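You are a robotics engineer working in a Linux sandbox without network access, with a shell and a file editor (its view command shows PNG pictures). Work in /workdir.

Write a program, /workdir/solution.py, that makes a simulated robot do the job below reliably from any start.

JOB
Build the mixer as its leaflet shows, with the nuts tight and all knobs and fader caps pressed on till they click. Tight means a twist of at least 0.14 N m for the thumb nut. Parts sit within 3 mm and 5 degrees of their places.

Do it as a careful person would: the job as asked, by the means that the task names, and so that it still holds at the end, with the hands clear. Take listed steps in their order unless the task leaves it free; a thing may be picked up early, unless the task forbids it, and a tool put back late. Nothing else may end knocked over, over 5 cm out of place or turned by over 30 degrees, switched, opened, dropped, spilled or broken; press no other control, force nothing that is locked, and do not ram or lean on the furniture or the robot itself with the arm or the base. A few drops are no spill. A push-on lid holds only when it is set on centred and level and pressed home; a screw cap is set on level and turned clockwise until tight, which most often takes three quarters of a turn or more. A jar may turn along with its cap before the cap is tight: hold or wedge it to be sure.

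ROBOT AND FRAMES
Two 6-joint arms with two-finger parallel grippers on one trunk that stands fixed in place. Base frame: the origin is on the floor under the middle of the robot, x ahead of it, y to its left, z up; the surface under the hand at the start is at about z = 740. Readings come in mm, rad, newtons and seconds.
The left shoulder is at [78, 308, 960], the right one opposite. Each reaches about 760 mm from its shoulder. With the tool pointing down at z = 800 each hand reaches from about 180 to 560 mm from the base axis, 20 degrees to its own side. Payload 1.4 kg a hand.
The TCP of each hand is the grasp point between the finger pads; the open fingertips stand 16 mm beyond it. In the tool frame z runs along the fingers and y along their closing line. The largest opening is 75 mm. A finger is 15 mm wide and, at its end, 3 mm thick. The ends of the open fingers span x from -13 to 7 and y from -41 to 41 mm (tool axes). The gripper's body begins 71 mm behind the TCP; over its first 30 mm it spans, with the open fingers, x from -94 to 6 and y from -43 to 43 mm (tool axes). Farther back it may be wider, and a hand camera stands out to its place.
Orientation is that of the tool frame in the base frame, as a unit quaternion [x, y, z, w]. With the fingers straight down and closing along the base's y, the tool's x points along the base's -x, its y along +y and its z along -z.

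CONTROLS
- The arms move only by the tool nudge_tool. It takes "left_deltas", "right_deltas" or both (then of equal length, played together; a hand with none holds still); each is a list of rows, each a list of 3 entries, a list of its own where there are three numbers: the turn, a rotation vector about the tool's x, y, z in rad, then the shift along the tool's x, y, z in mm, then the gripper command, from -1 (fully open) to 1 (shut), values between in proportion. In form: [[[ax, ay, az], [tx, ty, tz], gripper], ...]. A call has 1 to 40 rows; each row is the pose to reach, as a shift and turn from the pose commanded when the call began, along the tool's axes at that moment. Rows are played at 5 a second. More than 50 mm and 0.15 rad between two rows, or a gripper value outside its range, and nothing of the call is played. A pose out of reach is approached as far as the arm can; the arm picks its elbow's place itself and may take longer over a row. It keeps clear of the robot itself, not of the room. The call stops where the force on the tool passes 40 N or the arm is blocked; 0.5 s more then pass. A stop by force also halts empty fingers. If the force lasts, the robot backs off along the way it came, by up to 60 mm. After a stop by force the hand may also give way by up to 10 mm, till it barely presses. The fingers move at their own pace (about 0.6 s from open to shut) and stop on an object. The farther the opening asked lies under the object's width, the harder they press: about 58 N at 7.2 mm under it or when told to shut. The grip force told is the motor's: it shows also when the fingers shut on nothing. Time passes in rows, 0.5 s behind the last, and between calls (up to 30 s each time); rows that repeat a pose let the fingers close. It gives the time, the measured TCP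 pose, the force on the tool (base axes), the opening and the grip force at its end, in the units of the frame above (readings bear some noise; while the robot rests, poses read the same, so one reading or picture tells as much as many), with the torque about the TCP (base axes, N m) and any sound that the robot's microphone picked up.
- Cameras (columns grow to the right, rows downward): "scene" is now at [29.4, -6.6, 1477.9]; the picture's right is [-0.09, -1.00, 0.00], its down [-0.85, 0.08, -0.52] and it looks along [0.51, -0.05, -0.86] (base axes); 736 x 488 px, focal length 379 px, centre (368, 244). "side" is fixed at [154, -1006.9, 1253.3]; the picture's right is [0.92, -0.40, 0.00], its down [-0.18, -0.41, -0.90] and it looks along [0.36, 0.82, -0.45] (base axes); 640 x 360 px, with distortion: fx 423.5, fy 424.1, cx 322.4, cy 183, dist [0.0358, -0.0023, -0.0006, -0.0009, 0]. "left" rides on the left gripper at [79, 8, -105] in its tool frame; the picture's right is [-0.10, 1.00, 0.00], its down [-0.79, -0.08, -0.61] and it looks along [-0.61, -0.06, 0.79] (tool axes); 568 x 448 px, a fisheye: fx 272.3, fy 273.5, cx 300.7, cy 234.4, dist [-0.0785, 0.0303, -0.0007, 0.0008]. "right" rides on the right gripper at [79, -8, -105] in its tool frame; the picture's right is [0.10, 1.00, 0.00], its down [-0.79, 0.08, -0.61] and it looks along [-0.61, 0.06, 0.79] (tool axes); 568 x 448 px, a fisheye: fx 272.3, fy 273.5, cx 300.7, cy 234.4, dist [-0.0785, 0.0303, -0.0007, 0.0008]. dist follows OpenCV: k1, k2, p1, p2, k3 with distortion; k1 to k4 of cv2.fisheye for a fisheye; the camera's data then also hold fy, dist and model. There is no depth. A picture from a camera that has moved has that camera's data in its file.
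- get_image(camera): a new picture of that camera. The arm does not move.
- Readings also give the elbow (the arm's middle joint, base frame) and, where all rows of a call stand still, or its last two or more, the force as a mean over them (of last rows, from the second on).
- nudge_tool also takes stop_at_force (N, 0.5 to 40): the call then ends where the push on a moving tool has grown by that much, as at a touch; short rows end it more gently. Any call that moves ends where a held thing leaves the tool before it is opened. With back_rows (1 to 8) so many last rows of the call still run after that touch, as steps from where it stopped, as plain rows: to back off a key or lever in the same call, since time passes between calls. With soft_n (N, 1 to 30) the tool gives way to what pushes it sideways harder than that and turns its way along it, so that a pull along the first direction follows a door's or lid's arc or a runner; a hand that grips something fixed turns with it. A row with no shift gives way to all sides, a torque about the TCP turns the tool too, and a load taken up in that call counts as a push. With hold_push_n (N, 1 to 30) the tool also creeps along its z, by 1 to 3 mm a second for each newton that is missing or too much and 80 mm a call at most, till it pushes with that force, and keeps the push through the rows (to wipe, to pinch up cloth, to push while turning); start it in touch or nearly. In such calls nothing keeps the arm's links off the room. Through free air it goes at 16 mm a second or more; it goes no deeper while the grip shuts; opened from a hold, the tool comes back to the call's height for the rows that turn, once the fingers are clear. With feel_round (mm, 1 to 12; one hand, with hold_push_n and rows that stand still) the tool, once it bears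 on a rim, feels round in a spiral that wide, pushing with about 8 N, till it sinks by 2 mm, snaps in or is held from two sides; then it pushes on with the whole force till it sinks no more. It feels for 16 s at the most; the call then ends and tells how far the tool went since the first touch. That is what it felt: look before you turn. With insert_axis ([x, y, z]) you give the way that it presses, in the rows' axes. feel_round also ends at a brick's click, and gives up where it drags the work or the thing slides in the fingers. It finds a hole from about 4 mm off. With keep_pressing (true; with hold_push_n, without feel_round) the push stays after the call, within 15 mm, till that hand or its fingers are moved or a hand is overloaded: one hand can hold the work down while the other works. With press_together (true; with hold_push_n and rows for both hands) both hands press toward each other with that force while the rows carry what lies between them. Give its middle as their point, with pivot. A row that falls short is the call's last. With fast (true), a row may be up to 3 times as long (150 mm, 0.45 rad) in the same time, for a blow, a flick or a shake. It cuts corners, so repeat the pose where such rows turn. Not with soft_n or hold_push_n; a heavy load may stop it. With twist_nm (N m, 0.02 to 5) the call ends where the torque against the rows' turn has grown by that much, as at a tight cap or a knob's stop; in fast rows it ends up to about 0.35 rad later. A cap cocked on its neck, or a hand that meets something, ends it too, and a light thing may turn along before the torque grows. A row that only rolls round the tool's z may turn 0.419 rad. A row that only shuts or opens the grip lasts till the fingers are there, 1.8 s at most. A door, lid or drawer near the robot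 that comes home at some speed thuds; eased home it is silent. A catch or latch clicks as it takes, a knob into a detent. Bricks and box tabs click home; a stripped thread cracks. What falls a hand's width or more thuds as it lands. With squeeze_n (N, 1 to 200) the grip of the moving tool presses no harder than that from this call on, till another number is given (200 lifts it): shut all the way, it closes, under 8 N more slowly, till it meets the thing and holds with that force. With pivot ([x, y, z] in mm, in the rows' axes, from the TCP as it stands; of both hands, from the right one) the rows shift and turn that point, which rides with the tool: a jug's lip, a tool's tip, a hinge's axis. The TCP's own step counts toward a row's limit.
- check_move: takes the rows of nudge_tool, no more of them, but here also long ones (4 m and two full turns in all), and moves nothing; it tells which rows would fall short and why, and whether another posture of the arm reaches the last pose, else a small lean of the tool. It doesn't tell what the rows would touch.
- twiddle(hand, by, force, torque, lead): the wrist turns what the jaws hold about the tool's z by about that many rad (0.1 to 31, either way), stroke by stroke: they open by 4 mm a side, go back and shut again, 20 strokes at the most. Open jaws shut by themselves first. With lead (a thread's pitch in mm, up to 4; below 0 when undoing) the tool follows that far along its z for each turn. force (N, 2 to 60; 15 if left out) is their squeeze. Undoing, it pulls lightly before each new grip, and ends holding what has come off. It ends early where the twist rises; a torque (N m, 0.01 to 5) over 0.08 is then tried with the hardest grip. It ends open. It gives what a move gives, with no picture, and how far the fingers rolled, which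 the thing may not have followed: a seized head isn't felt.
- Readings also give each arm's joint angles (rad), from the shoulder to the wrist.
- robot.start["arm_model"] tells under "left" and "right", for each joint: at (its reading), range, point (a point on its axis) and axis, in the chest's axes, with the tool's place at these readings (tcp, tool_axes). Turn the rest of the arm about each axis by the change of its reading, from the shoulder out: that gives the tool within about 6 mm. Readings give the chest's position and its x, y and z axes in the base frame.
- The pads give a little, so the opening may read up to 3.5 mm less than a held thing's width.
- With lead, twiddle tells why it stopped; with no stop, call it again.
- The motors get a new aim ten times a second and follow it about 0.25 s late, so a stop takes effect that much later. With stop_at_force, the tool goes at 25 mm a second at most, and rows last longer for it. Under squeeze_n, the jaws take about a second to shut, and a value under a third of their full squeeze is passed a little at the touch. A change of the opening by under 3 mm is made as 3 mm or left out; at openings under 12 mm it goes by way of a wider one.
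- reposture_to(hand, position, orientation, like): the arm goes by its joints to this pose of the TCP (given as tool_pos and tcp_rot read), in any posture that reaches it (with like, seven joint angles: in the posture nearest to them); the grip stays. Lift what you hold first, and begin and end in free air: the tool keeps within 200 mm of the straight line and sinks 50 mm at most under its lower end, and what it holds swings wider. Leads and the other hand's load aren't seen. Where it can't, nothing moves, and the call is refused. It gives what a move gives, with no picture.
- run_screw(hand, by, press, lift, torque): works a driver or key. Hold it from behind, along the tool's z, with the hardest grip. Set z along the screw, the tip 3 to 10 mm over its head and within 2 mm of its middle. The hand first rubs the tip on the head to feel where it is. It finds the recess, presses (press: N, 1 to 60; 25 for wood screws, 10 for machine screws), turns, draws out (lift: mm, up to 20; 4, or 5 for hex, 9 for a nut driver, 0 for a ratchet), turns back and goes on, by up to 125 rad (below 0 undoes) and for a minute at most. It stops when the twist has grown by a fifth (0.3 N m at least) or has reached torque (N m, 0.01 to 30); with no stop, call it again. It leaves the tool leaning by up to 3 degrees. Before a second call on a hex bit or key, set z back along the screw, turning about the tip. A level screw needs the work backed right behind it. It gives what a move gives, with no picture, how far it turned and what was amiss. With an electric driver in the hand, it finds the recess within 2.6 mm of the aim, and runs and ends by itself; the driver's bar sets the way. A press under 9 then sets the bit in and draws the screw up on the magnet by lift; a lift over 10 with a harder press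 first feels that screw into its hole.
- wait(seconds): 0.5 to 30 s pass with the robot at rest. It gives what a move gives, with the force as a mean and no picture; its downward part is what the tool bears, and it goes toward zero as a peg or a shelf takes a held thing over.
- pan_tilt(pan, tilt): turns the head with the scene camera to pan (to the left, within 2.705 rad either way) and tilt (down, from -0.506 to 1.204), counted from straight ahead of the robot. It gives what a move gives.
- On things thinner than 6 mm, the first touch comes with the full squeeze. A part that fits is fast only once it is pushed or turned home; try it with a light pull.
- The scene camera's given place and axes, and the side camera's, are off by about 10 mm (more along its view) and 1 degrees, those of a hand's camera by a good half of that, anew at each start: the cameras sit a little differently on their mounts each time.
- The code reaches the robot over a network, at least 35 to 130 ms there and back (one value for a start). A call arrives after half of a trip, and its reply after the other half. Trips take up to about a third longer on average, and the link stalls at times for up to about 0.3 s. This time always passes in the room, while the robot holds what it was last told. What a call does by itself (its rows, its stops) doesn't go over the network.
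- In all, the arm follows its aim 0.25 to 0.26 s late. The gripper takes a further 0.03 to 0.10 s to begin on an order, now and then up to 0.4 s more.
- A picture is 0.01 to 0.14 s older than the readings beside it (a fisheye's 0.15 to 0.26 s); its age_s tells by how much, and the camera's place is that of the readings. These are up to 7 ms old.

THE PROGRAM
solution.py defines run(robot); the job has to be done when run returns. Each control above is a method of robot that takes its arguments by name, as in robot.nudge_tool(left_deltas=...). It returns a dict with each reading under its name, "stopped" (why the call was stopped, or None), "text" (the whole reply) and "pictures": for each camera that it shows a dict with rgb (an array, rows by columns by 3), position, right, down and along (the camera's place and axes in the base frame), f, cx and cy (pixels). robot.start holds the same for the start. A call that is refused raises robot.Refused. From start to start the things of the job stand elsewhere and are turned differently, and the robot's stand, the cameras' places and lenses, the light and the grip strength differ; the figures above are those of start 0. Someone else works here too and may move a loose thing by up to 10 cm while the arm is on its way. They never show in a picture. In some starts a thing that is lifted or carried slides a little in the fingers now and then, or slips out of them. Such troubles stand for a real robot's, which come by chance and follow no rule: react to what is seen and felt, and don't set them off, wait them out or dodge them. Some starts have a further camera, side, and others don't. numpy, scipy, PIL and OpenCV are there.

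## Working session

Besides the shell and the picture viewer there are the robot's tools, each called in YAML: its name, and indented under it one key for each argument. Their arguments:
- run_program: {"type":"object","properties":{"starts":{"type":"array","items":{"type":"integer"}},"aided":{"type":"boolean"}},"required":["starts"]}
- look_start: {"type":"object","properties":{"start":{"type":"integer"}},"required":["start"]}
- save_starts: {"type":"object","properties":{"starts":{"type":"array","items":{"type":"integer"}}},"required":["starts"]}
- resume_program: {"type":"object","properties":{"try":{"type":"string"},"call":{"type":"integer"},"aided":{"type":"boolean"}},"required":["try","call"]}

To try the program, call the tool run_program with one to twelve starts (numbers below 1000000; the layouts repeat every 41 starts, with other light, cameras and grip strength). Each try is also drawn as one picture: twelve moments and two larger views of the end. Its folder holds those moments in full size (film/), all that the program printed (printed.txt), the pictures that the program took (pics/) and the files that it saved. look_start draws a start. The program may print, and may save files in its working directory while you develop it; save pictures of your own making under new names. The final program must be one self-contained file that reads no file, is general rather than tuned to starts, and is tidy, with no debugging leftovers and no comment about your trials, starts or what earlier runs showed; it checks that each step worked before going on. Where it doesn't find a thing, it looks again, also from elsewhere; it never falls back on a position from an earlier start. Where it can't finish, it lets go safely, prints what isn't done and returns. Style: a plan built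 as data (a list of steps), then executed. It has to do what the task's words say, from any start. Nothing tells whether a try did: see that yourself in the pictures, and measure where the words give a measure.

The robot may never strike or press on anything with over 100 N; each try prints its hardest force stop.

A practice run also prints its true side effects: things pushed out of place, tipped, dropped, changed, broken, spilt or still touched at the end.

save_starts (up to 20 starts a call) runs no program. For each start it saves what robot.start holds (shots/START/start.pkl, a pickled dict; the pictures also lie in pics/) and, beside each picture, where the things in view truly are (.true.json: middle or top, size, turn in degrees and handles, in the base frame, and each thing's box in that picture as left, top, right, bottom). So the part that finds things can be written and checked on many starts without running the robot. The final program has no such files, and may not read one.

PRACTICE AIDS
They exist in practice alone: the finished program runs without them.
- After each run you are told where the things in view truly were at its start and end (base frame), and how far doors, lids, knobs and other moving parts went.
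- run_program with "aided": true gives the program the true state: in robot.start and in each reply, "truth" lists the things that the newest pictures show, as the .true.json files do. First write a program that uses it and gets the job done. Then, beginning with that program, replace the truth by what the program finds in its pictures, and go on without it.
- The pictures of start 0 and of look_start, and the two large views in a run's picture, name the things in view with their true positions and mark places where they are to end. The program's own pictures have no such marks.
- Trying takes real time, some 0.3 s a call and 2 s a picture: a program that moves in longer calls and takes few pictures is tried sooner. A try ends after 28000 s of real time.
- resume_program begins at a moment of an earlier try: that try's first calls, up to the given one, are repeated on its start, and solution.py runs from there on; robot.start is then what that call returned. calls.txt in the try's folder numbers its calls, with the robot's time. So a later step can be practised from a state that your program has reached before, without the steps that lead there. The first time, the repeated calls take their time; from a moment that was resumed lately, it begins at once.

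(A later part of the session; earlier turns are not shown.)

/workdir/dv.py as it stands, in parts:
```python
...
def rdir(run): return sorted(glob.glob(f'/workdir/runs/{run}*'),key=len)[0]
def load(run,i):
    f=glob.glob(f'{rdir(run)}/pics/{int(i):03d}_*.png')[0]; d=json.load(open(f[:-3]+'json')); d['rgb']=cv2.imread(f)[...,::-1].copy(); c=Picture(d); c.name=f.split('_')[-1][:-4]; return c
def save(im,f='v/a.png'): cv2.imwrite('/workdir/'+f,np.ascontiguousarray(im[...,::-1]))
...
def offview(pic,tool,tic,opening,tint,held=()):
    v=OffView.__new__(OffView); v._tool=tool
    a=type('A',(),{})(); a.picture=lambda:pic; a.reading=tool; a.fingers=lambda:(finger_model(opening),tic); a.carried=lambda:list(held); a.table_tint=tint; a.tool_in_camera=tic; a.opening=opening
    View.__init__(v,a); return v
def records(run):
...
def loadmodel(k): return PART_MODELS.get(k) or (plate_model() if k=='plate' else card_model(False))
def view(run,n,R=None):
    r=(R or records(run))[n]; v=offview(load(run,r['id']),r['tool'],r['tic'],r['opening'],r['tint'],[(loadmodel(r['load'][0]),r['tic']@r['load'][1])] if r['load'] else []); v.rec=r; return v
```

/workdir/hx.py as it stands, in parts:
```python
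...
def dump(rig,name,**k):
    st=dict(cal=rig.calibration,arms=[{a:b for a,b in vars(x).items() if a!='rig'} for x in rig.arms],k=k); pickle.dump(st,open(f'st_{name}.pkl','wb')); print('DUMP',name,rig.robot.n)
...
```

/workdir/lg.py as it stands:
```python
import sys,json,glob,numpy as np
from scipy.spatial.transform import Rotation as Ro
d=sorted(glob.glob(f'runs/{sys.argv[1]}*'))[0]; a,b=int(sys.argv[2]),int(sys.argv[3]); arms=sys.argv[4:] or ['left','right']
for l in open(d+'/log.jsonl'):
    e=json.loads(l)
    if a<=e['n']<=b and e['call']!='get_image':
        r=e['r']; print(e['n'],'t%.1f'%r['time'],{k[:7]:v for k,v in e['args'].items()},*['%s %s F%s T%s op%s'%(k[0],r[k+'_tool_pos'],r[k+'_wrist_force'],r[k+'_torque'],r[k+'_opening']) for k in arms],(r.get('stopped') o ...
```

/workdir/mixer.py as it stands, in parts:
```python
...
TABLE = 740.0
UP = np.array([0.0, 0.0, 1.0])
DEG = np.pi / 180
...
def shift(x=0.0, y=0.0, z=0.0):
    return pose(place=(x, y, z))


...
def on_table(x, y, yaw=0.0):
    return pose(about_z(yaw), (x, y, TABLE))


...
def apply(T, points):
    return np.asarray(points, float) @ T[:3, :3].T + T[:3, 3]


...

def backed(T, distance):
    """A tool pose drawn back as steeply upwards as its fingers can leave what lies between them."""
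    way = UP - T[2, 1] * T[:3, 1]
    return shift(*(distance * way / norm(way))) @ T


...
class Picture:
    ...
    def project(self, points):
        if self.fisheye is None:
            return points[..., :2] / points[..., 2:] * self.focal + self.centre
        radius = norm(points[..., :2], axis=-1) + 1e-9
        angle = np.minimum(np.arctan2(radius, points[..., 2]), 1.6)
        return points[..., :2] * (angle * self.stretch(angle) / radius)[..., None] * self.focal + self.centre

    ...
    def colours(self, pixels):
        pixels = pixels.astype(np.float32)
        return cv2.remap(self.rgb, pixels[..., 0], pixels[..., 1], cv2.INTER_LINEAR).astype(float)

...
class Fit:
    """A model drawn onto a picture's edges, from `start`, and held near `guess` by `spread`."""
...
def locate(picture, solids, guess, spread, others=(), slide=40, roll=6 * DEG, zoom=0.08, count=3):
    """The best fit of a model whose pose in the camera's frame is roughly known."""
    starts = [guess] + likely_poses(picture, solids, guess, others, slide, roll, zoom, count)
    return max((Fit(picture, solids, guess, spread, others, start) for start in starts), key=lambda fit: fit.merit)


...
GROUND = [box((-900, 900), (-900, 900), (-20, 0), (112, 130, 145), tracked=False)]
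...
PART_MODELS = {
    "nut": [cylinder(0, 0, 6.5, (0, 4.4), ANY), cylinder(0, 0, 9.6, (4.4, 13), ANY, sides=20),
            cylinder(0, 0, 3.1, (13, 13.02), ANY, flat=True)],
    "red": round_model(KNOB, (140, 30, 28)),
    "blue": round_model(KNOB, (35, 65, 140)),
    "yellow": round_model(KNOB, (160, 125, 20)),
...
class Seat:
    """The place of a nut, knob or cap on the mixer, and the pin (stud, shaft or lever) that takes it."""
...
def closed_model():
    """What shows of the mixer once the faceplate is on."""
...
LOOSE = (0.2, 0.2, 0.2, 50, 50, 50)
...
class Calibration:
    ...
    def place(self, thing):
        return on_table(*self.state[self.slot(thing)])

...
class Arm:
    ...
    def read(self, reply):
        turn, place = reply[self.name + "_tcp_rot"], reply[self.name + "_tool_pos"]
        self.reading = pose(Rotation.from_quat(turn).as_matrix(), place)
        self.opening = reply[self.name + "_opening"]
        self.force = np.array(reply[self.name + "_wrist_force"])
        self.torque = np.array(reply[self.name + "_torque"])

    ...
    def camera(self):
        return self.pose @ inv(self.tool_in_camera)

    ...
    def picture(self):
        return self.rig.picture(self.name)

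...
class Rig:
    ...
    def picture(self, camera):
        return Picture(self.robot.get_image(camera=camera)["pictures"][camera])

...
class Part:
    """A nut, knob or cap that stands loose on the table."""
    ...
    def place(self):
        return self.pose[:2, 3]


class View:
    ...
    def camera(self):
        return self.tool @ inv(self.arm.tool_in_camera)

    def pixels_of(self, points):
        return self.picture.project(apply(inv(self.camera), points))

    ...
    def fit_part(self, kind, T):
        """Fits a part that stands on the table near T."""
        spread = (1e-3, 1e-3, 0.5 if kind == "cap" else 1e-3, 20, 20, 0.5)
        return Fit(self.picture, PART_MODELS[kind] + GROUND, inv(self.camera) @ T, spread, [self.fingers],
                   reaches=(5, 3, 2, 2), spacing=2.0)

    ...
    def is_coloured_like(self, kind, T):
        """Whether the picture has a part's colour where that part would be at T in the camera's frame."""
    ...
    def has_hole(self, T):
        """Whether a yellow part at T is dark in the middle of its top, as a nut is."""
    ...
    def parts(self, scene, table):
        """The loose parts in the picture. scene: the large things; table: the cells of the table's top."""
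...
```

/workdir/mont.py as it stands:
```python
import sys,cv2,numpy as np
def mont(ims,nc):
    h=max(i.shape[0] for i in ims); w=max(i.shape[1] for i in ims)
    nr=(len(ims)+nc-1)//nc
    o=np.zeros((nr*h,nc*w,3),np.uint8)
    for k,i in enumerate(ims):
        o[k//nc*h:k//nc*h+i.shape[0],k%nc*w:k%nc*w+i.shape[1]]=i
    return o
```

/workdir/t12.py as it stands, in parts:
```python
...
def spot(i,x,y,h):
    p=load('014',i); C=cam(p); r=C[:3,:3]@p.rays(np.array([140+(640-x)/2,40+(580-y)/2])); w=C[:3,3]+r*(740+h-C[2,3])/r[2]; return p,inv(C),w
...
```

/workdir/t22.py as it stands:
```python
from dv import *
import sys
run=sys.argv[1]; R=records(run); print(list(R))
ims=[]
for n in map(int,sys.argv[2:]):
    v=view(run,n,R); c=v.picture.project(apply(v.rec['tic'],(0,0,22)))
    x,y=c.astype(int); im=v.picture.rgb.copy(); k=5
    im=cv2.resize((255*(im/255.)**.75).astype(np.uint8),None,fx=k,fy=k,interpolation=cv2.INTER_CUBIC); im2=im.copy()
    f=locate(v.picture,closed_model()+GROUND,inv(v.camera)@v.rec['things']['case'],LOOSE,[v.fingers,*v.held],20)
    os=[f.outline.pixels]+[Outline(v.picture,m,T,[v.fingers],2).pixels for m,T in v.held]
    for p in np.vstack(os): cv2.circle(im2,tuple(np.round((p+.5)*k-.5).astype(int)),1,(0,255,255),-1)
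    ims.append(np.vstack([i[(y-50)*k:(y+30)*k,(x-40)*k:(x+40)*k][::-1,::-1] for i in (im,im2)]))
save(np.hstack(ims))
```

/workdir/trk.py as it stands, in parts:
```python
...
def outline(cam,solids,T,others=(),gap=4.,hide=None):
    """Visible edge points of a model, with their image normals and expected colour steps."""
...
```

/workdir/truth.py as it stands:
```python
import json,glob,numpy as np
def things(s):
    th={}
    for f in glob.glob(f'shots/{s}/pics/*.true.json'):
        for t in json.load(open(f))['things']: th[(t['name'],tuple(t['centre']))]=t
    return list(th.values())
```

View /workdir/v/a.png

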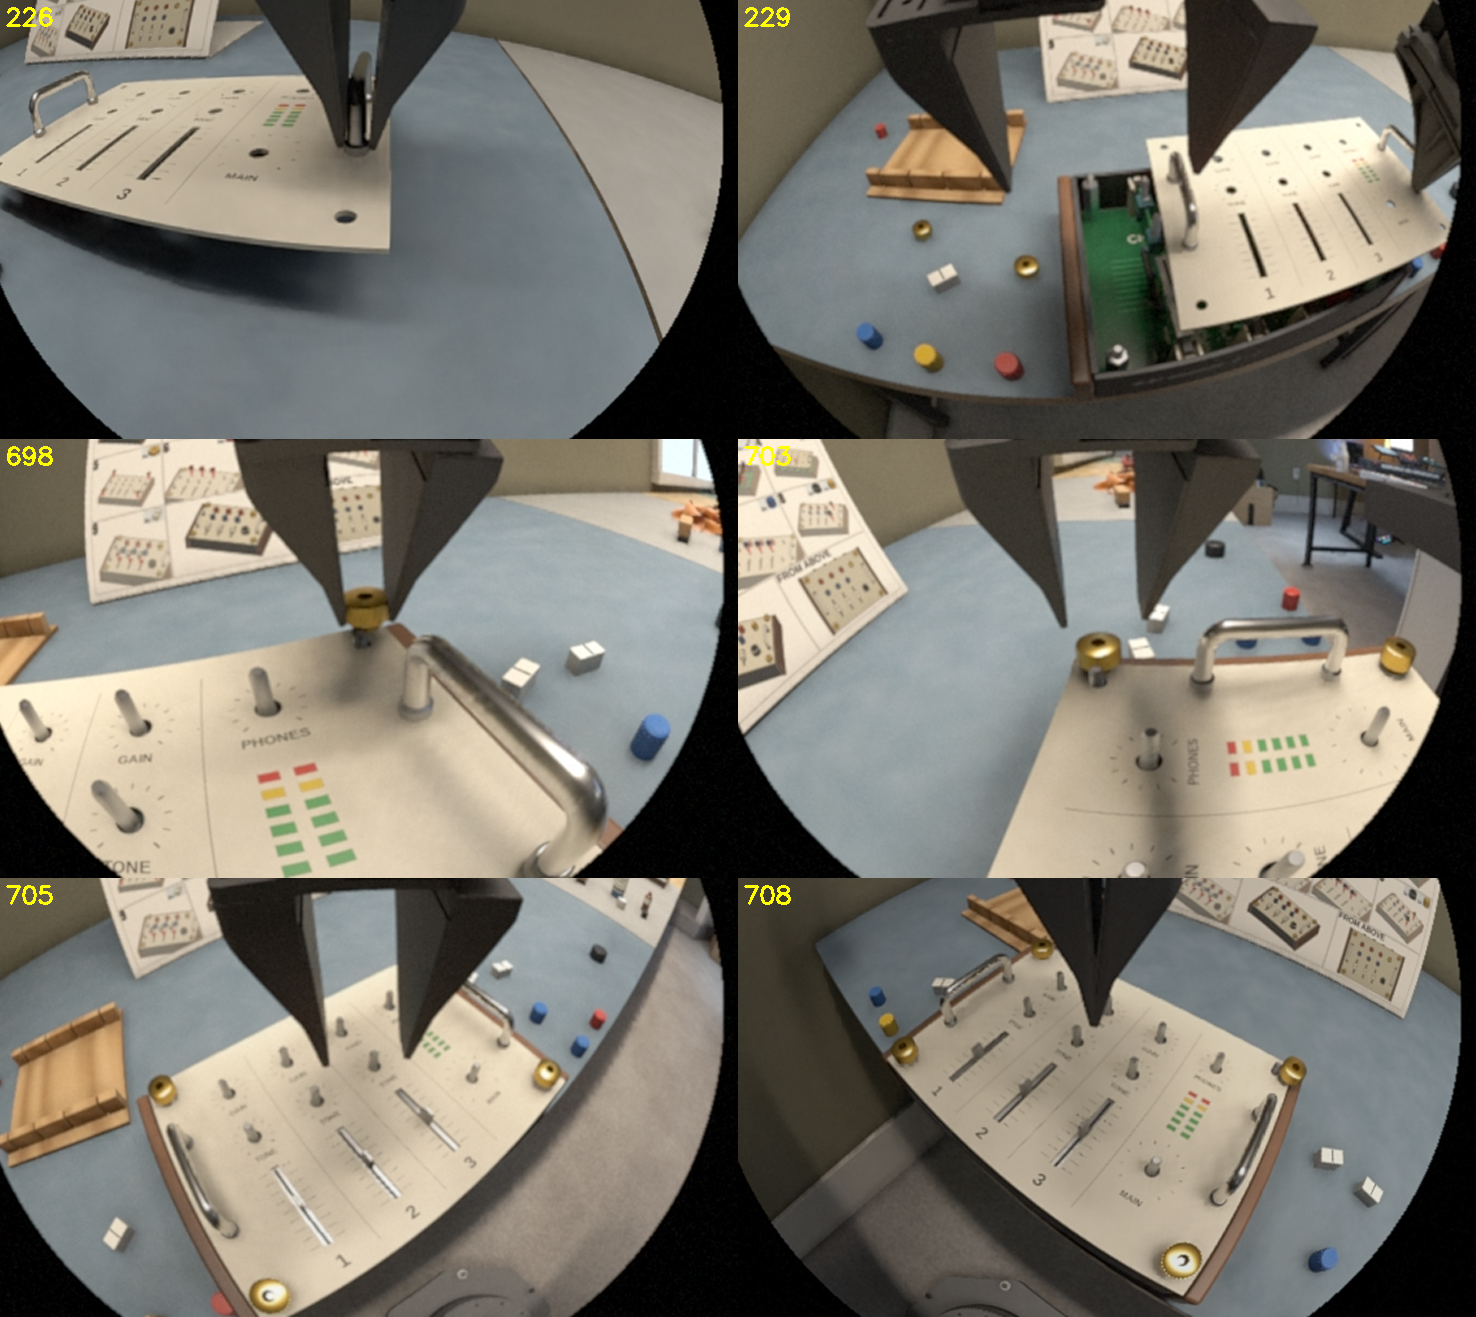

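```bash
cd /workdir; cat > t29.py <<'E'
from dv import *
R=records('030_start16')
seat=Seat('nut',111,76)
for n in (703,708):
    v=view('030_start16',n,R); print('tint',v.rec['tint'])
    case=locate(v.picture,closed_model()+GROUND,inv(v.camera)@v.rec['things']['case'],LOOSE,[v.fingers],20).pose
    home=case@seat.home; others=[v.fingers,(closed_model()+GROUND,case)]
    for z in (0,3,6,8):
        f=Fit(v.picture,PART_MODELS['nut'],home,(0.005,0.005,0.02,0.5,0.5,8),others,home@shift(z=z),(4,3,2,2),2.0)
        pts=[(x,y,zz) for x in(-5,0,5) for y in(-5,0,5) for zz in(4,8,12)]
        px=np.round(v.picture.project(apply(f.pose,pts))).astype(int); t=v.tint[px[:,1],px[:,0]]
        print(n,z,'q%.2f'%f.quality,(inv(home)@f.pose)[:3,3],v.is_coloured_like('nut',f.pose),np.percentile(np.arctan2(t[:,1],t[:,0])/DEG,[10,50,90]),np.percentile(norm(t,axis=1),[10,50,90]))
E
python3 t29.py; grep SURVEY runs/030_start16/out.txt | grep -o 'SURVEY #[0-9]*\|nut([-0-9,]*)\|yellow([-0-9,]*)' | tr '\n' ' ' | sed 's/SURVEY/\n/g'; echo; grep SURVEY runs/030_start13/out.txt | grep -o 'SURVEY #[0-9]*\|nut([-0-9,]*)\|yellow([-0-9,]*)' | tr '\n' ' ' | sed 's/SURVEY/\n/g'; cat sv.py
```

```text
tint [-0.08  0.02]
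703 0 q0.18 [ 0.09 -0.22 -0.45] True [-69.1  -58.27 -42.7 ] [0.22 0.38 0.99]
703 3 q0.34 [-0.03 -0.12  2.56] True [-69.14 -66.77 -46.29] [0.24 0.75 0.99]
703 6 q0.43 [ 0.05 -0.15  7.12] True [-68.99 -67.91 -63.08] [0.34 0.78 1.02]
703 8 q0.43 [ 0.05 -0.15  7.12] True [-68.99 -67.91 -63.08] [0.34 0.78 1.02]
tint [-0.09  0.03]
708 0 q0.33 [-0.16  0.04  2.55] False [-66.6  -47.17 -36.37] [0.05 0.25 0.91]
708 3 q0.31 [-0.16  0.04  2.54] False [-66.6  -47.17 -36.37] [0.05 0.25 0.91]
708 6 q0.33 [-0.16  0.04  2.54] False [-66.6  -47.17 -36.37] [0.05 0.25 0.91]
708 8 q0.31 [-0.16  0.04  2.54] False [-66.6  -47.17 -36.37] [0.05 0.25 0.91]

 #24 yellow(455,71) nut(457,178) nut(391,-51) yellow(501,282) yellow(466,-286) 
 #352 yellow(371,248) nut(469,-285) yellow(502,281) yellow(453,189) nut(357,-307) 
 #445 yellow(369,247) nut(468,-285) yellow(502,281) yellow(457,191) 
 #585 yellow(370,248) nut(461,191) yellow(502,282) 
 #676 yellow(370,249) nut(503,281) 
 #731 yellow(370,247) yellow(565,-75) yellow(551,-131) yellow(551,-188) 
 #753 yellow(370,249) yellow(551,-137) yellow(575,-85) 
 #775 yellow(369,248) yellow(555,-146) yellow(569,-76) 

 #24 nut(386,-141) yellow(465,-257) nut(389,-213) nut(425,77) yellow(488,45) 
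 #56 yellow(464,-257) nut(425,77) nut(385,-141) nut(387,-212) yellow(488,45) 
 #592 yellow(464,-258) yellow(457,173) 
 #614 yellow(463,-258) nut(458,175) import sys,time
from dv import *
class Stub:
    def __init__(s,st): s.start=st
def offline(path,s):
    d=pickle.load(open(path,'rb')); st=d.get('start') or shot(s); rig=Rig(Stub(st)); views=[]
    for a in rig.arms: a.tool_in_camera=d['tic'][a.name]
    for name,reading,op,pic in d['pics']:
        a=getattr(rig,name); a.reading,a.opening=reading,op; a.picture=lambda pic=pic:Picture(pic); views.append(View(a))
    return d,rig,views
def mapim(b):
    h=b.relief(b.scene()); im=np.zeros(h.shape+(3,),np.uint8); im[b.low]=(40,40,40); im[b.table]=(120,60,60); im[b.open]=(110,130,145); m=(h>0)&(h<TALL); im[m]=(h[m,None]*2+(60,100,40)).clip(0,255)
    col=dict(nut=(255,150,0),yellow=(255,255,0),red=(255,0,0),blue=(0,0,255),black=(0,0,0),cap=(255,255,255))
    for p in b.parts: r,c=cells(p.place); cv2.circle(im,(int(c),int(r)),4,col[p.kind],-1)
    return np.ascontiguousarray(im[::-1,::-1])
def report(d,b):
    tr=d['truth']; g=lambda n:[t for t in tr if t['name']==n][0]
    for n,k,off in(('main card','rack',-22),('mixer case','case',0),('faceplate','plate',0)):
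        t=g(n); e=gap_between(on_table(*t['centre'][:2],t['yaw']*DEG)@shift(off),b.place(k)); print(k,e[3:5].round(0),round(e[2]/DEG,1),end='; ')
    print({k:[round(float(p.weight),1) for p in b.parts if p.kind==k] for k in PART_MODELS})
    for t in tr:
        k=t['name'].split()[0].replace('thumb','nut')
        if k in PART_MODELS:
            e=min([norm(p.place-t['centre'][:2]) for p in b.parts if p.kind==k]+[999])
            if e>25: print('  MISS',k,t['centre'],round(e))
if __name__=='__main__':
    ims=[]
    for f in sorted(glob.glob(f'runs/{sys.argv[1]}*/survey.pkl')):
        s=int(f.split('start')[1].split('/')[0])
        if sys.argv[2:] and str(s) not in sys.argv[2:]: continue
        d,rig,views=offline(f,s); b=Bench(rig); t=time.time()
        try: b.take_in(views)
        except Trouble as e: print(s,e); continue
        print(s,'%.0fs'%(time.time()-t),end=' '); report(d,b); ims.append(mapim(b)); pickle.dump({k:v for k,v in vars(b).items() if k!='rig'},open(f'/workdir/v/bench{s}.pkl','wb'))
    save(mont(ims,3))
```

```bash
cd /workdir; cat > t30.py <<'E'
from dv import *
import sys,re
# dataset of yellow blobs in survey views: (run,n,label,T)
out=[]
for s in (1,2,4,7,12,13,16):
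    run=f'030_start{s}'; f=open(rdir(run)+'/views.pkl','rb'); recs=[]
    while 1:
        try: recs.append(pickle.load(f))
        except EOFError: break
    fs=[x for x in sorted(glob.glob(rdir(run)+'/pics/*_[lr]*.png'),key=lambda x:int(x.split('/')[-1].split('_')[0])) if int(x.split('/')[-1].split('_')[0])>0]
    pos=[np.array(json.load(open(x[:-3]+'json'))['position']) for x in fs]; k=0
    for r in recs:
        while k<len(fs) and norm(pos[k]-r['position'])>.3: k+=1
        r['id']=int(fs[k].split('/')[-1].split('_')[0]) if k<len(fs) else None; k+=1
    print(run,len(recs),len(fs),sum(r['id'] is None for r in recs))
    sv=[int(m) for m in re.findall(r'SURVEY #(\d+)',open(rdir(run)+'/out.txt').read())]
    print(sv,[len([r for r in recs if n-22<r['n']<=n]) for n in sv])
    r=[r for r in recs if r['n']<=sv[0]][-3]; print([(t['name'],t['centre']) for t in r['truth'] if 'nut' in t['name'] or 'yellow' in t['name']])
E
python3 t30.py
```

```text
030_start1 170 170 0
[24, 235, 449, 495, 545, 590] [14, 14, 14, 14, 14, 14]
[('thumb nut', [703.0, 504.0, 746.0]), ('thumb nut', [343.0, 424.0, 746.0]), ('thumb nut', [374.0, 194.0, 746.0]), ('thumb nut', [337.0, -208.0, 746.0])]
030_start2 182 182 0
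[24] [14]
[('thumb nut', [468.0, 405.0, 746.0]), ('thumb nut', [656.0, 504.0, 746.0]), ('thumb nut', [424.0, -67.0, 746.0]), ('thumb nut', [439.0, 58.0, 746.0])]
030_start4 238 238 0
[24, 463, 1050] [14, 14, 14]
[('thumb nut', [444.0, 172.0, 746.0]), ('thumb nut', [479.0, 123.0, 746.0]), ('thumb nut', [439.0, 23.0, 746.0]), ('thumb nut', [451.0, -285.0, 746.0])]
030_start7 155 155 0
[24, 408, 453, 497, 539] [14, 14, 14, 14, 14]
[('thumb nut', [454.0, 222.0, 746.0]), ('thumb nut', [401.0, 208.0, 746.0]), ('thumb nut', [452.0, -88.0, 746.0]), ('thumb nut', [475.0, -354.0, 746.0])]
030_start12 193 193 0
[24, 69] [14, 14]
[('thumb nut', [377.0, 110.0, 746.0]), ('thumb nut', [385.0, 226.0, 746.0]), ('thumb nut', [425.0, -152.0, 746.0]), ('thumb nut', [385.0, -428.0, 746.0])]
030_start13 233 233 0
[24, 56, 592, 614] [14, 14, 14, 14]
[('thumb nut', [433.0, 85.0, 746.0]), ('thumb nut', [499.0, 53.0, 746.0]), ('thumb nut', [402.0, -206.0, 746.0]), ('thumb nut', [398.0, -135.0, 746.0])]
030_start16 231 231 0
[24, 352, 445, 585, 676, 731, 753, 775] [14, 14, 14, 14, 14, 14, 14, 14]
[('thumb nut', [501.0, 290.0, 746.0]), ('thumb nut', [457.0, 184.0, 746.0]), ('thumb nut', [477.0, -278.0, 746.0]), ('thumb nut', [394.0, -46.0, 746.0])]
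```

```bash
cd /workdir; ls shots | tr '\n' ' '; ls runs/*/survey.pkl | tr '\n' ' '; nproc; cat >> dv.py <<'E'
def allrecords(run):
    f=open(rdir(run)+'/views.pkl','rb'); out=[]
    while 1:
        try: out.append(pickle.load(f))
        except EOFError: break
    fs=[x for x in sorted(glob.glob(rdir(run)+'/pics/*_[lr]*.png'),key=lambda x:int(x.split('/')[-1].split('_')[0])) if int(x.split('/')[-1].split('_')[0])>0]
    for r,x in zip(out,fs): r['id']=int(x.split('/')[-1].split('_')[0])
    assert len(out)==len(fs)
    return out
def rview(run,r):
    v=offview(load(run,r['id']),r['tool'],r['tic'],r['opening'],r['tint'],[(loadmodel(r['load'][0]),r['tic']@r['load'][1])] if r['load'] else []); v.rec=r; return v
E
```

```text
0 1 10 11 12 13 14 15 16 17 18 19 2 20 21 22 23 24 3 4 5 6 7 8 9 runs/016_start1/survey.pkl runs/016_start10/survey.pkl runs/016_start16/survey.pkl runs/016_start17/survey.pkl runs/016_start2/survey.pkl runs/016_start7/survey.pkl runs/017_start1/survey.pkl runs/017_start10/survey.pkl runs/017_start12/survey.pkl runs/017_start13/survey.pkl runs/017_start17/survey.pkl runs/017_start24/survey.pkl runs/017_start4/survey.pkl runs/017_start7/survey.pkl 2
```

```bash
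cd /workdir; cat > t31.py <<'E'
from dv import *
import sys,re
# dataset of yellow blobs in survey views
out=[]
for s in (1,2,4,7,12,13,16):
    run=f'030_start{s}'; recs=allrecords(run)
    sv=[int(m) for m in re.findall(r'SURVEY #(\d+)',open(rdir(run)+'/out.txt').read())]
    for n in sv[:3]:
        rs=[r for r in recs if n-22<r['n']<=n]
        nuts={tuple(t['centre']) for r in rs for t in r['truth'] if 'nut' in t['name'] and t['centre'][2]<760}
        sts=sorted(int(x.split('_')[-1][:-4]) for x in glob.glob(rdir(run)+'/st_*.pkl'))
        nxt=[k for k in sts if k>=n] or sts[-1:]
        b=pickle.load(open(f'{rdir(run)}/st_{nxt[0]}.pkl','rb'))['bench']
        if b['table'] is None: continue
        blobs=[]
        for r in rs:
            v=rview(run,r)
            def name_part(tint,radius,spot,distance):
                if tint=='yellow': blobs.append(dict(run=run,n=n,id=r['id'],rec=r,spot=spot,radius=radius,distance=distance)); return [Part('nut',on_table(*spot[:2],0))]
                return []
            v.name_part=name_part; v.parts([],b['table'])
        for x in blobs:
            d=min([norm(x['spot'][:2]-c[:2]) for c in nuts]+[999]); x['label']='nut' if d<32 else 'other'; x['rec']={k:v for k,v in x['rec'].items() if k!='truth'}
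        out+=blobs; print(run,n,len(nuts),len(blobs),sum(x['label']=='nut' for x in blobs),flush=True)
pickle.dump(out,open('yb.pkl','wb'))
E
time python3 t31.py
cat > t32.py <<'E'
from dv import *
B=pickle.load(open('yb.pkl','rb')); rows=[]
def crop(x):
    v=rview(x['run'],x['rec']); c=v.camera[:3,3]; w=x['spot']-c; w/=norm(w); a=np.cross(w,UP); a/=norm(a); u=np.cross(a,w)
    g=np.linspace(-18,18,60); P=x['spot']+g[None,:,None]*a-g[:,None,None]*u; px=v.pixels_of(P).astype(np.float32)
    im=cv2.remap(v.picture.rgb,px[...,0],px[...,1],cv2.INTER_CUBIC); cv2.putText(im,'%d'%x['distance'],(0,9),0,.3,(255,255,255),1); return im
for run in sorted({x['run'] for x in B}):
    for lab in('nut','other'):
        xs=sorted([x for x in B if x['run']==run and x['label']==lab and (lab=='nut' or 1)],key=lambda x:x['distance']); xs=[xs[i] for i in np.linspace(0,len(xs)-1,24).astype(int)]
        rows.append(np.hstack([crop(x) for x in xs]))
save(np.vstack(rows))
E
python3 t32.py
```

```text
030_start1 24 4 34 22
030_start1 235 4 29 21
030_start1 449 2 23 9
030_start2 24 4 45 28
030_start4 24 4 52 35
030_start4 463 3 36 25
030_start4 1050 0 14 0
030_start7 24 4 41 29
030_start7 408 2 24 12
030_start7 453 2 21 12
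030_start12 24 4 38 22
030_start12 69 4 41 26
030_start13 24 4 51 34
030_start13 56 4 45 36
030_start13 592 1 23 6
030_start16 24 4 49 34
030_start16 352 4 37 30
030_start16 445 3 28 23
real	0m15.210s
user	0m14.004s
sys	0m1.001s
```

View /workdir/v/a.png

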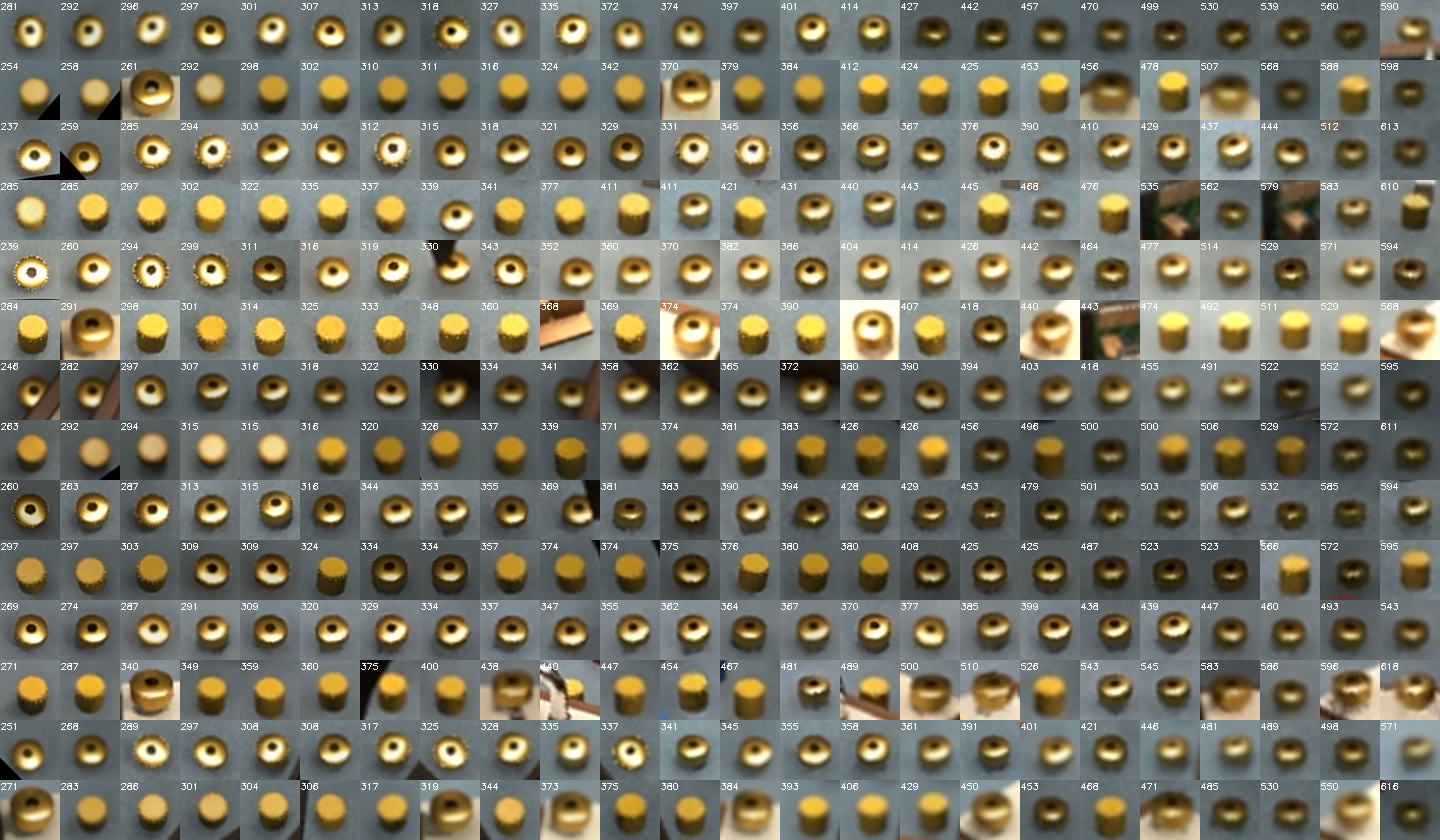

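```bash
cd /workdir; cat > t33.py <<'E'
from dv import *
B=pickle.load(open('yb.pkl','rb'))
def crop(x,v):
    c=v.camera[:3,3]; w=x['spot']-c; w/=norm(w); a=np.cross(w,UP); a/=norm(a); u=np.cross(a,w)
    g=np.linspace(-18,18,60); P=x['spot']+g[None,:,None]*a-g[:,None,None]*u; px=v.pixels_of(P).astype(np.float32)
    im=cv2.remap(v.picture.rgb,px[...,0],px[...,1],cv2.INTER_CUBIC); cv2.putText(im,'%d'%x['distance'],(0,9),0,.3,(255,255,255),1);cv2.putText(im,'%.3f'%x['f'],(0,58),0,.35,(255,255,255),1); return im
def uneven(v,place):
    steps=np.array([(x,y,0) for x in range(-4,5) for y in range(-4,5) if x*x+y*y<=20])
    light=v.picture.colours(v.pixels_of(np.r_[place[:2],TABLE+18]+steps[::2,None]+steps)).sum(-1)
    return (light.std(1)/light.mean(1)).min()
for x in B:
    v=rview(x['run'],x['rec']); x['f']=uneven(v,x['spot']); x['im']=crop(x,v)
    f=v.fit_part('nut',on_table(*x['spot'][:2],0)); x['hole']=v.has_hole(v.camera@f.pose); x['q']=f.quality
B.sort(key=lambda x:x['f'])
print(np.histogram([x['f'] for x in B],np.arange(0,.2,.01))[0])
print('nut labelled f',np.percentile([x['f'] for x in B if x['label']=='nut'],[0,1,5,20,50]),'hole missed',np.mean([not x['hole'] for x in B if x['label']=='nut']),'q',np.percentile([x['q'] for x in B if x['label']=='nut'],[1,5,20,50]))
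k=[i for i,x in enumerate(B) if x['f']>.02][0]; S=B[max(k-24,0):][:24*8]
save(np.vstack([np.hstack([x['im'] for x in S[i:i+24]]) for i in range(0,len(S),24)]))
E
python3 t33.py
```

```text
[ 44 103  46  24  20  11  15  11  10   9  13  11  11  11  19  22  18  25  18]
nut labelled f [0.01 0.01 0.02 0.06 0.17] hole missed 0.4306930693069307 q [0.39 0.48 0.55 0.63]
```

View /workdir/v/a.png

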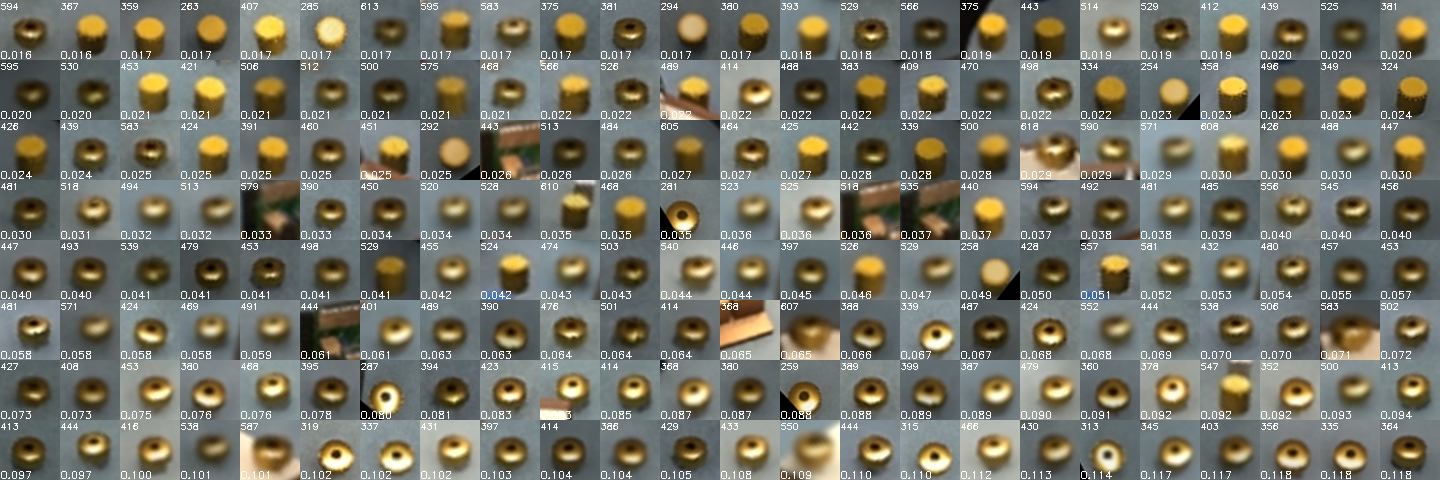

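```bash
cd /workdir; python3 - <<'E'
import re
s=open('t33.py').read()
s=s.replace("""    light=v.picture.colours(v.pixels_of(np.r_[place[:2],TABLE+18]+steps[::2,None]+steps)).sum(-1)
    return (light.std(1)/light.mean(1)).min()""","""    colours=v.picture.colours(v.pixels_of(np.r_[place[:2],TABLE+18]+steps[::2,None]+steps))+10
    light=colours.sum(-1); blue=np.log(colours[...,2]/colours[...,1]).mean(1)-v.arm.table_tint[1]
    return (light.std(1)/light.mean(1)+np.maximum(blue+.35,0)).min()""").replace("x['f']>.02][0]","x['f']>.03][0]").replace("f=v.fit_part","0 and v.fit_part").replace("; x['hole']=v.has_hole(v.camera@f.pose); x['q']=f.quality","; x['hole']=x['q']=0")
open('t33.py','w').write(s)
E
python3 t33.py
```

```text
[41 65 18  4  4  7  6  5  9  6  6  6 15 26 30 23 25 39 27]
nut labelled f [0.07 0.08 0.1  0.15 0.2 ] hole missed 1.0 q [0. 0. 0. 0.]
```

View /workdir/v/a.png

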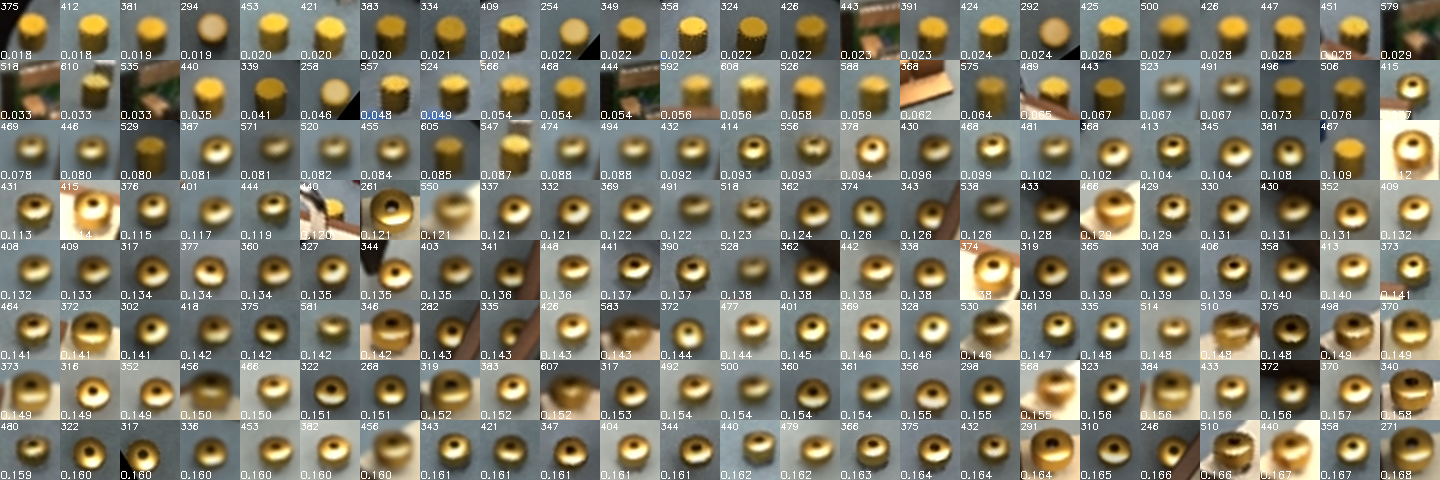

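```bash
cd /workdir; cat > t34.py <<'E'
from dv import *
import re
# all nut height checks
D=[]
for s in (1,2,4,7,12,13,16):
    run=f'030_start{s}'; R=records(run)
    for m in re.finditer(r'\[(\d+)-\d+\] height_on_pin v(\w) \S+ nut@(-?\d+),(-?\d+) -> ?(\S*)',open(rdir(run)+'/out.txt').read()):
        n=int(m[1]); r=R[n]; v=rview(run,r)
        case=locate(v.picture,closed_model()+GROUND,inv(v.camera)@r['things']['case'],LOOSE,[v.fingers],12,0,0,1).pose
        D.append(dict(run=run,rec={k:x for k,x in r.items() if k!='truth'},case=case,seat=(int(m[3]),int(m[4])),old=m[5]))
pickle.dump(D,open('nh.pkl','wb')); print(len(D))
E
python3 t34.py
cat > t35.py <<'E'
from dv import *
D=pickle.load(open('nh.pkl','rb')); ims=[]
for d in D[::2][:40]+D[-3:]:
    v=rview(d['run'],d['rec']); seat=Seat('nut',*d['seat']); case=d['case']; home=case@seat.home; others=[v.fingers,(closed_model()+GROUND,case)]
    fits=[Fit(v.picture,PART_MODELS['nut'],home,(0.005,0.005,0.02,0.5,0.5,8),others,home@shift(z=z),(4,3,2,2),2.0) for z in (0,2.5,5,7.5)]
    f=max(fits,key=lambda f:f.quality); c=v.picture.project(apply(home,(0,0,10))); k=norm(home[:3,3])/40
    Mx=np.array([[-k,0,70+k*c[0]],[0,-k,70+k*c[1]]]); im=cv2.warpAffine(v.picture.rgb,Mx,(140,140),flags=cv2.INTER_CUBIC)
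    if hasattr(f,'outline'):
        for p,g in zip(f.outline.pixels,f.found): cv2.circle(im,tuple(np.round(Mx@[*p,1]).astype(int)),0,(0,255,255) if g else (255,0,255),-1)
    cv2.putText(im,'q%.2f z%.1f %s'%(f.quality,(inv(home)@f.pose)[2,3],d['old']),(0,10),0,.38,(255,0,0),1); ims.append(im)
ims+=[0*ims[0]]*(-len(ims)%9)
save(cv2.resize(np.vstack([np.hstack(ims[i:i+9]) for i in range(0,len(ims),9)]),None,fx=1.3,fy=1.3,interpolation=cv2.INTER_NEAREST))
E
python3 t35.py
```

```text
74
```

View /workdir/v/a.png

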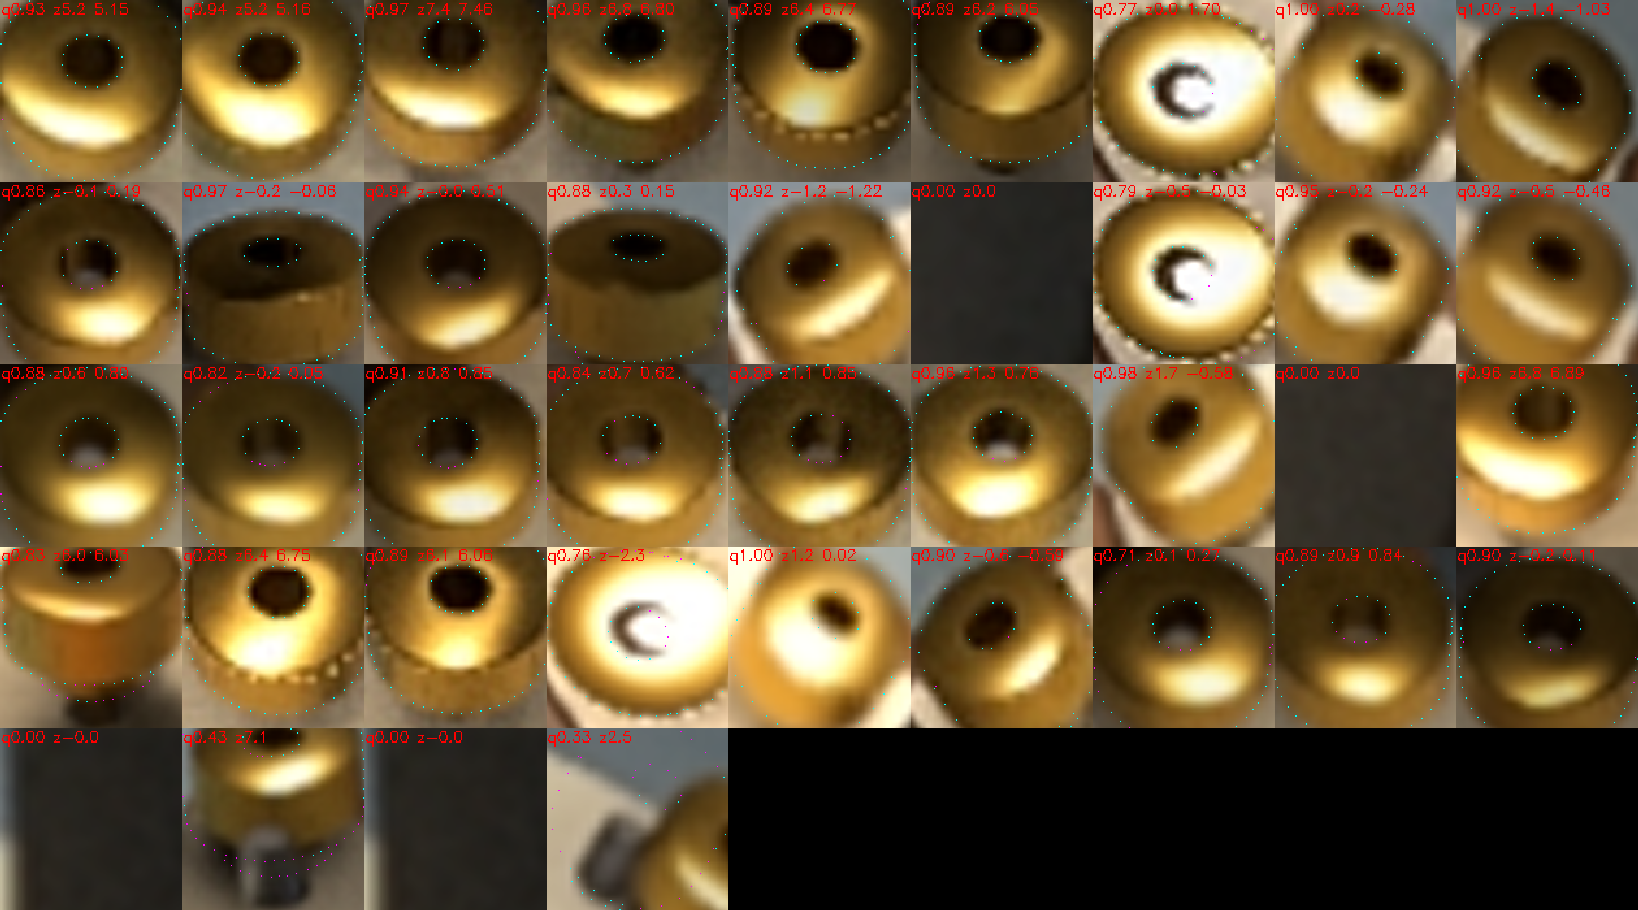

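```bash
cd /workdir; python3 - <<'E'
from dv import *
R=records('030_start16')
for n in (693,695,698,703,705,708,711,max(R)):
    n=min(R,key=lambda k:abs(k-n)); print(n,[(t['centre'],t.get('yaw'),t.get('size'),[ (k,x) for k,x in t.items() if k not in('name','centre','yaw','size','box')]) for t in R[n]['truth'] if 'nut' in t['name']])
E
python3 lg.py 030_start16 690 703 left | cut -c1-160; ls runs/030_start16; python3 t22.py 030_start16 695 698 703 | tail -1 | cut -c1-10
```

```text
695 [([515.0, -63.0, 805.0], 96.0, [19.0, 19.0, 13.0], [('tilt', 0), ('foot_top_z', [798.0, 811.0])]), ([363.0, -68.0, 799.0], 55.0, [19.0, 19.0, 13.0], [('tilt', 0), ('foot_top_z', [792.0, 805.0])]), ([507.0, 159.0, 799.0], 146.0, [19.0, 19.0, 13.0], [('tilt', 0), ('foot_top_z', [792.0, 805.0])]), ([355.0, 154.0, 799.0], -67.0, [19.0, 19.0, 13.0], [('tilt', 0), ('foot_top_z', [792.0, 805.0])])]
695 [([515.0, -63.0, 805.0], 96.0, [19.0, 19.0, 13.0], [('tilt', 0), ('foot_top_z', [798.0, 811.0])]), ([363.0, -68.0, 799.0], 55.0, [19.0, 19.0, 13.0], [('tilt', 0), ('foot_top_z', [792.0, 805.0])]), ([507.0, 159.0, 799.0], 146.0, [19.0, 19.0, 13.0], [('tilt', 0), ('foot_top_z', [792.0, 805.0])]), ([355.0, 154.0, 799.0], -67.0, [19.0, 19.0, 13.0], [('tilt', 0), ('foot_top_z', [792.0, 805.0])])]
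698 [([522.0, -68.0, 803.0], 98.0, [19.0, 19.0, 13.0], [('tilt', 1), ('foot_top_z', [796.0, 810.0])]), ([363.0, -68.0, 799.0], 55.0, [19.0, 19.0, 13.0], [('tilt', 0), ('foot_top_z', [792.0, 805.0])]), ([507.0, 159.0, 799.0], 146.0, [19.0, 19.0, 13.0], [('tilt', 0), ('foot_top_z', [792.0, 805.0])]), ([355.0, 154.0, 799.0], -67.0, [19.0, 19.0, 13.0], [('tilt', 0), ('foot_top_z', [792.0, 805.0])])]
703 [([516.0, -76.0, 799.0], 39.0, [19.0, 19.0, 13.0], [('tilt', 0), ('foot_top_z', [792.0, 805.0])]), ([363.0, -68.0, 799.0], 55.0, [19.0, 19.0, 13.0], [('tilt', 0), ('foot_top_z', [792.0, 805.0])]), ([507.0, 159.0, 799.0], 146.0, [19.0, 19.0, 13.0], [('tilt', 0), ('foot_top_z', [792.0, 805.0])]), ([355.0, 154.0, 799.0], -67.0, [19.0, 19.0, 13.0], [('tilt', 0), ('foot_top_z', [792.0, 805.0])])]
705 [([516.0, -76.0, 799.0], 39.0, [19.0, 19.0, 13.0], [('tilt', 0), ('foot_top_z', [792.0, 805.0])]), ([363.0, -68.0, 799.0], 55.0, [19.0, 19.0, 13.0], [('tilt', 0), ('foot_top_z', [792.0, 805.0])]), ([507.0, 159.0, 799.0], 146.0, [19.0, 19.0, 13.0], [('tilt', 0), ('foot_top_z', [792.0, 805.0])]), ([355.0, 154.0, 799.0], -67.0, [19.0, 19.0, 13.0], [('tilt', 0), ('foot_top_z', [792.0, 805.0])])]
708 [([516.0, -76.0, 799.0], 39.0, [19.0, 19.0, 13.0], [('tilt', 0), ('foot_top_z', [792.0, 805.0])]), ([363.0, -68.0, 799.0], 55.0, [19.0, 19.0, 13.0], [('tilt', 0), ('foot_top_z', [792.0, 805.0])]), ([507.0, 159.0, 799.0], 146.0, [19.0, 19.0, 13.0], [('tilt', 0), ('foot_top_z', [792.0, 805.0])]), ([355.0, 154.0, 799.0], -67.0, [19.0, 19.0, 13.0], [('tilt', 0), ('foot_top_z', [792.0, 805.0])])]
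711 [([516.0, -76.0, 799.0], 39.0, [19.0, 19.0, 13.0], [('tilt', 0), ('foot_top_z', [792.0, 805.0])]), ([363.0, -68.0, 799.0], 55.0, [19.0, 19.0, 13.0], [('tilt', 0), ('foot_top_z', [792.0, 805.0])]), ([507.0, 159.0, 799.0], 146.0, [19.0, 19.0, 13.0], [('tilt', 0), ('foot_top_z', [792.0, 805.0])]), ([355.0, 154.0, 799.0], -67.0, [19.0, 19.0, 13.0], [('tilt', 0), ('foot_top_z', [792.0, 805.0])])]
774 [([516.0, -76.0, 799.0], 39.0, [19.0, 19.0, 13.0], [('tilt', 0), ('foot_top_z', [792.0, 805.0])]), ([363.0, -68.0, 799.0], 55.0, [19.0, 19.0, 13.0], [('tilt', 0), ('foot_top_z', [792.0, 805.0])]), ([507.0, 159.0, 799.0], 146.0, [19.0, 19.0, 13.0], [('tilt', 0), ('foot_top_z', [792.0, 805.0])]), ([355.0, 154.0, 799.0], -67.0, [19.0, 19.0, 13.0], [('tilt', 0), ('foot_top_z', [792.0, 805.0])])]
691 t1358.4 {'left_de': 5} l [507.5, -59.6, 828.5] F[1.8, -2.4, 0.3] T[-0.03, 0.01, 0.06] op16.9 
692 t1359.9 {'left_de': 5} l [508.9, -60.7, 829.9] F[-0.8, 0.1, 0.6] T[0.03, 0.02, 0.02] op16.9 
693 t1361.5 {'left_de': 5} l [508.1, -59.6, 827.8] F[-0.1, -0.2, 0.0] T[0.03, -0.01, 0.02] op16.9 
694 t1363.7 {'left_de': 8} l [508.7, -60.8, 819.9] F[2.0, -1.9, 5.1] T[0.12, 0.01, 0.01] op16.9 
696 t1366.2 {'left_de': 8} l [513.9, -68.5, 824.7] F[-3.6, 3.2, 0.2] T[-0.02, 0.03, -0.03] op16.7 
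697 t1368.1 {'left_de': 7} l [514.3, -68.8, 818.0] F[2.9, -3.4, 5.5] T[0.08, 0.13, -0.04] op16.7 
699 t1371.0 {'left_de': 10, 'twist_n': 0.3} l [513.7, -68.5, 814.9] F[5.7, -3.7, 2.8] T[0.07, 0.02, 0.04] op16.7 
700 t1372.4 {'left_de': 4} l [513.3, -69.1, 815.8] F[-2.7, 1.6, 0.3] T[-0.05, -0.04, 0.0] op16.7 
701 t1373.8 {'left_de': 3, 'squeeze': 200} l [513.2, -69.3, 815.9] F[0.8, 0.3, 0.2] T[0.0, 0.01, 0.0] op29.7 
702 t1375.1 {'left_de': 4} l [509.8, -66.2, 838.7] F[3.8, -2.9, -0.1] T[-0.02, 0.0, 0.0] op29.7 
calls.txt
film
film.png
log.jsonl
out.txt
pics
printed.txt
solution.py
st_0.pkl
st_124.pkl
st_149.pkl
st_174.pkl
st_195.pkl
st_216.pkl
st_390.pkl
st_479.pkl
st_559.pkl
st_650.pkl
views.pkl
[4, 5, 7, 
```

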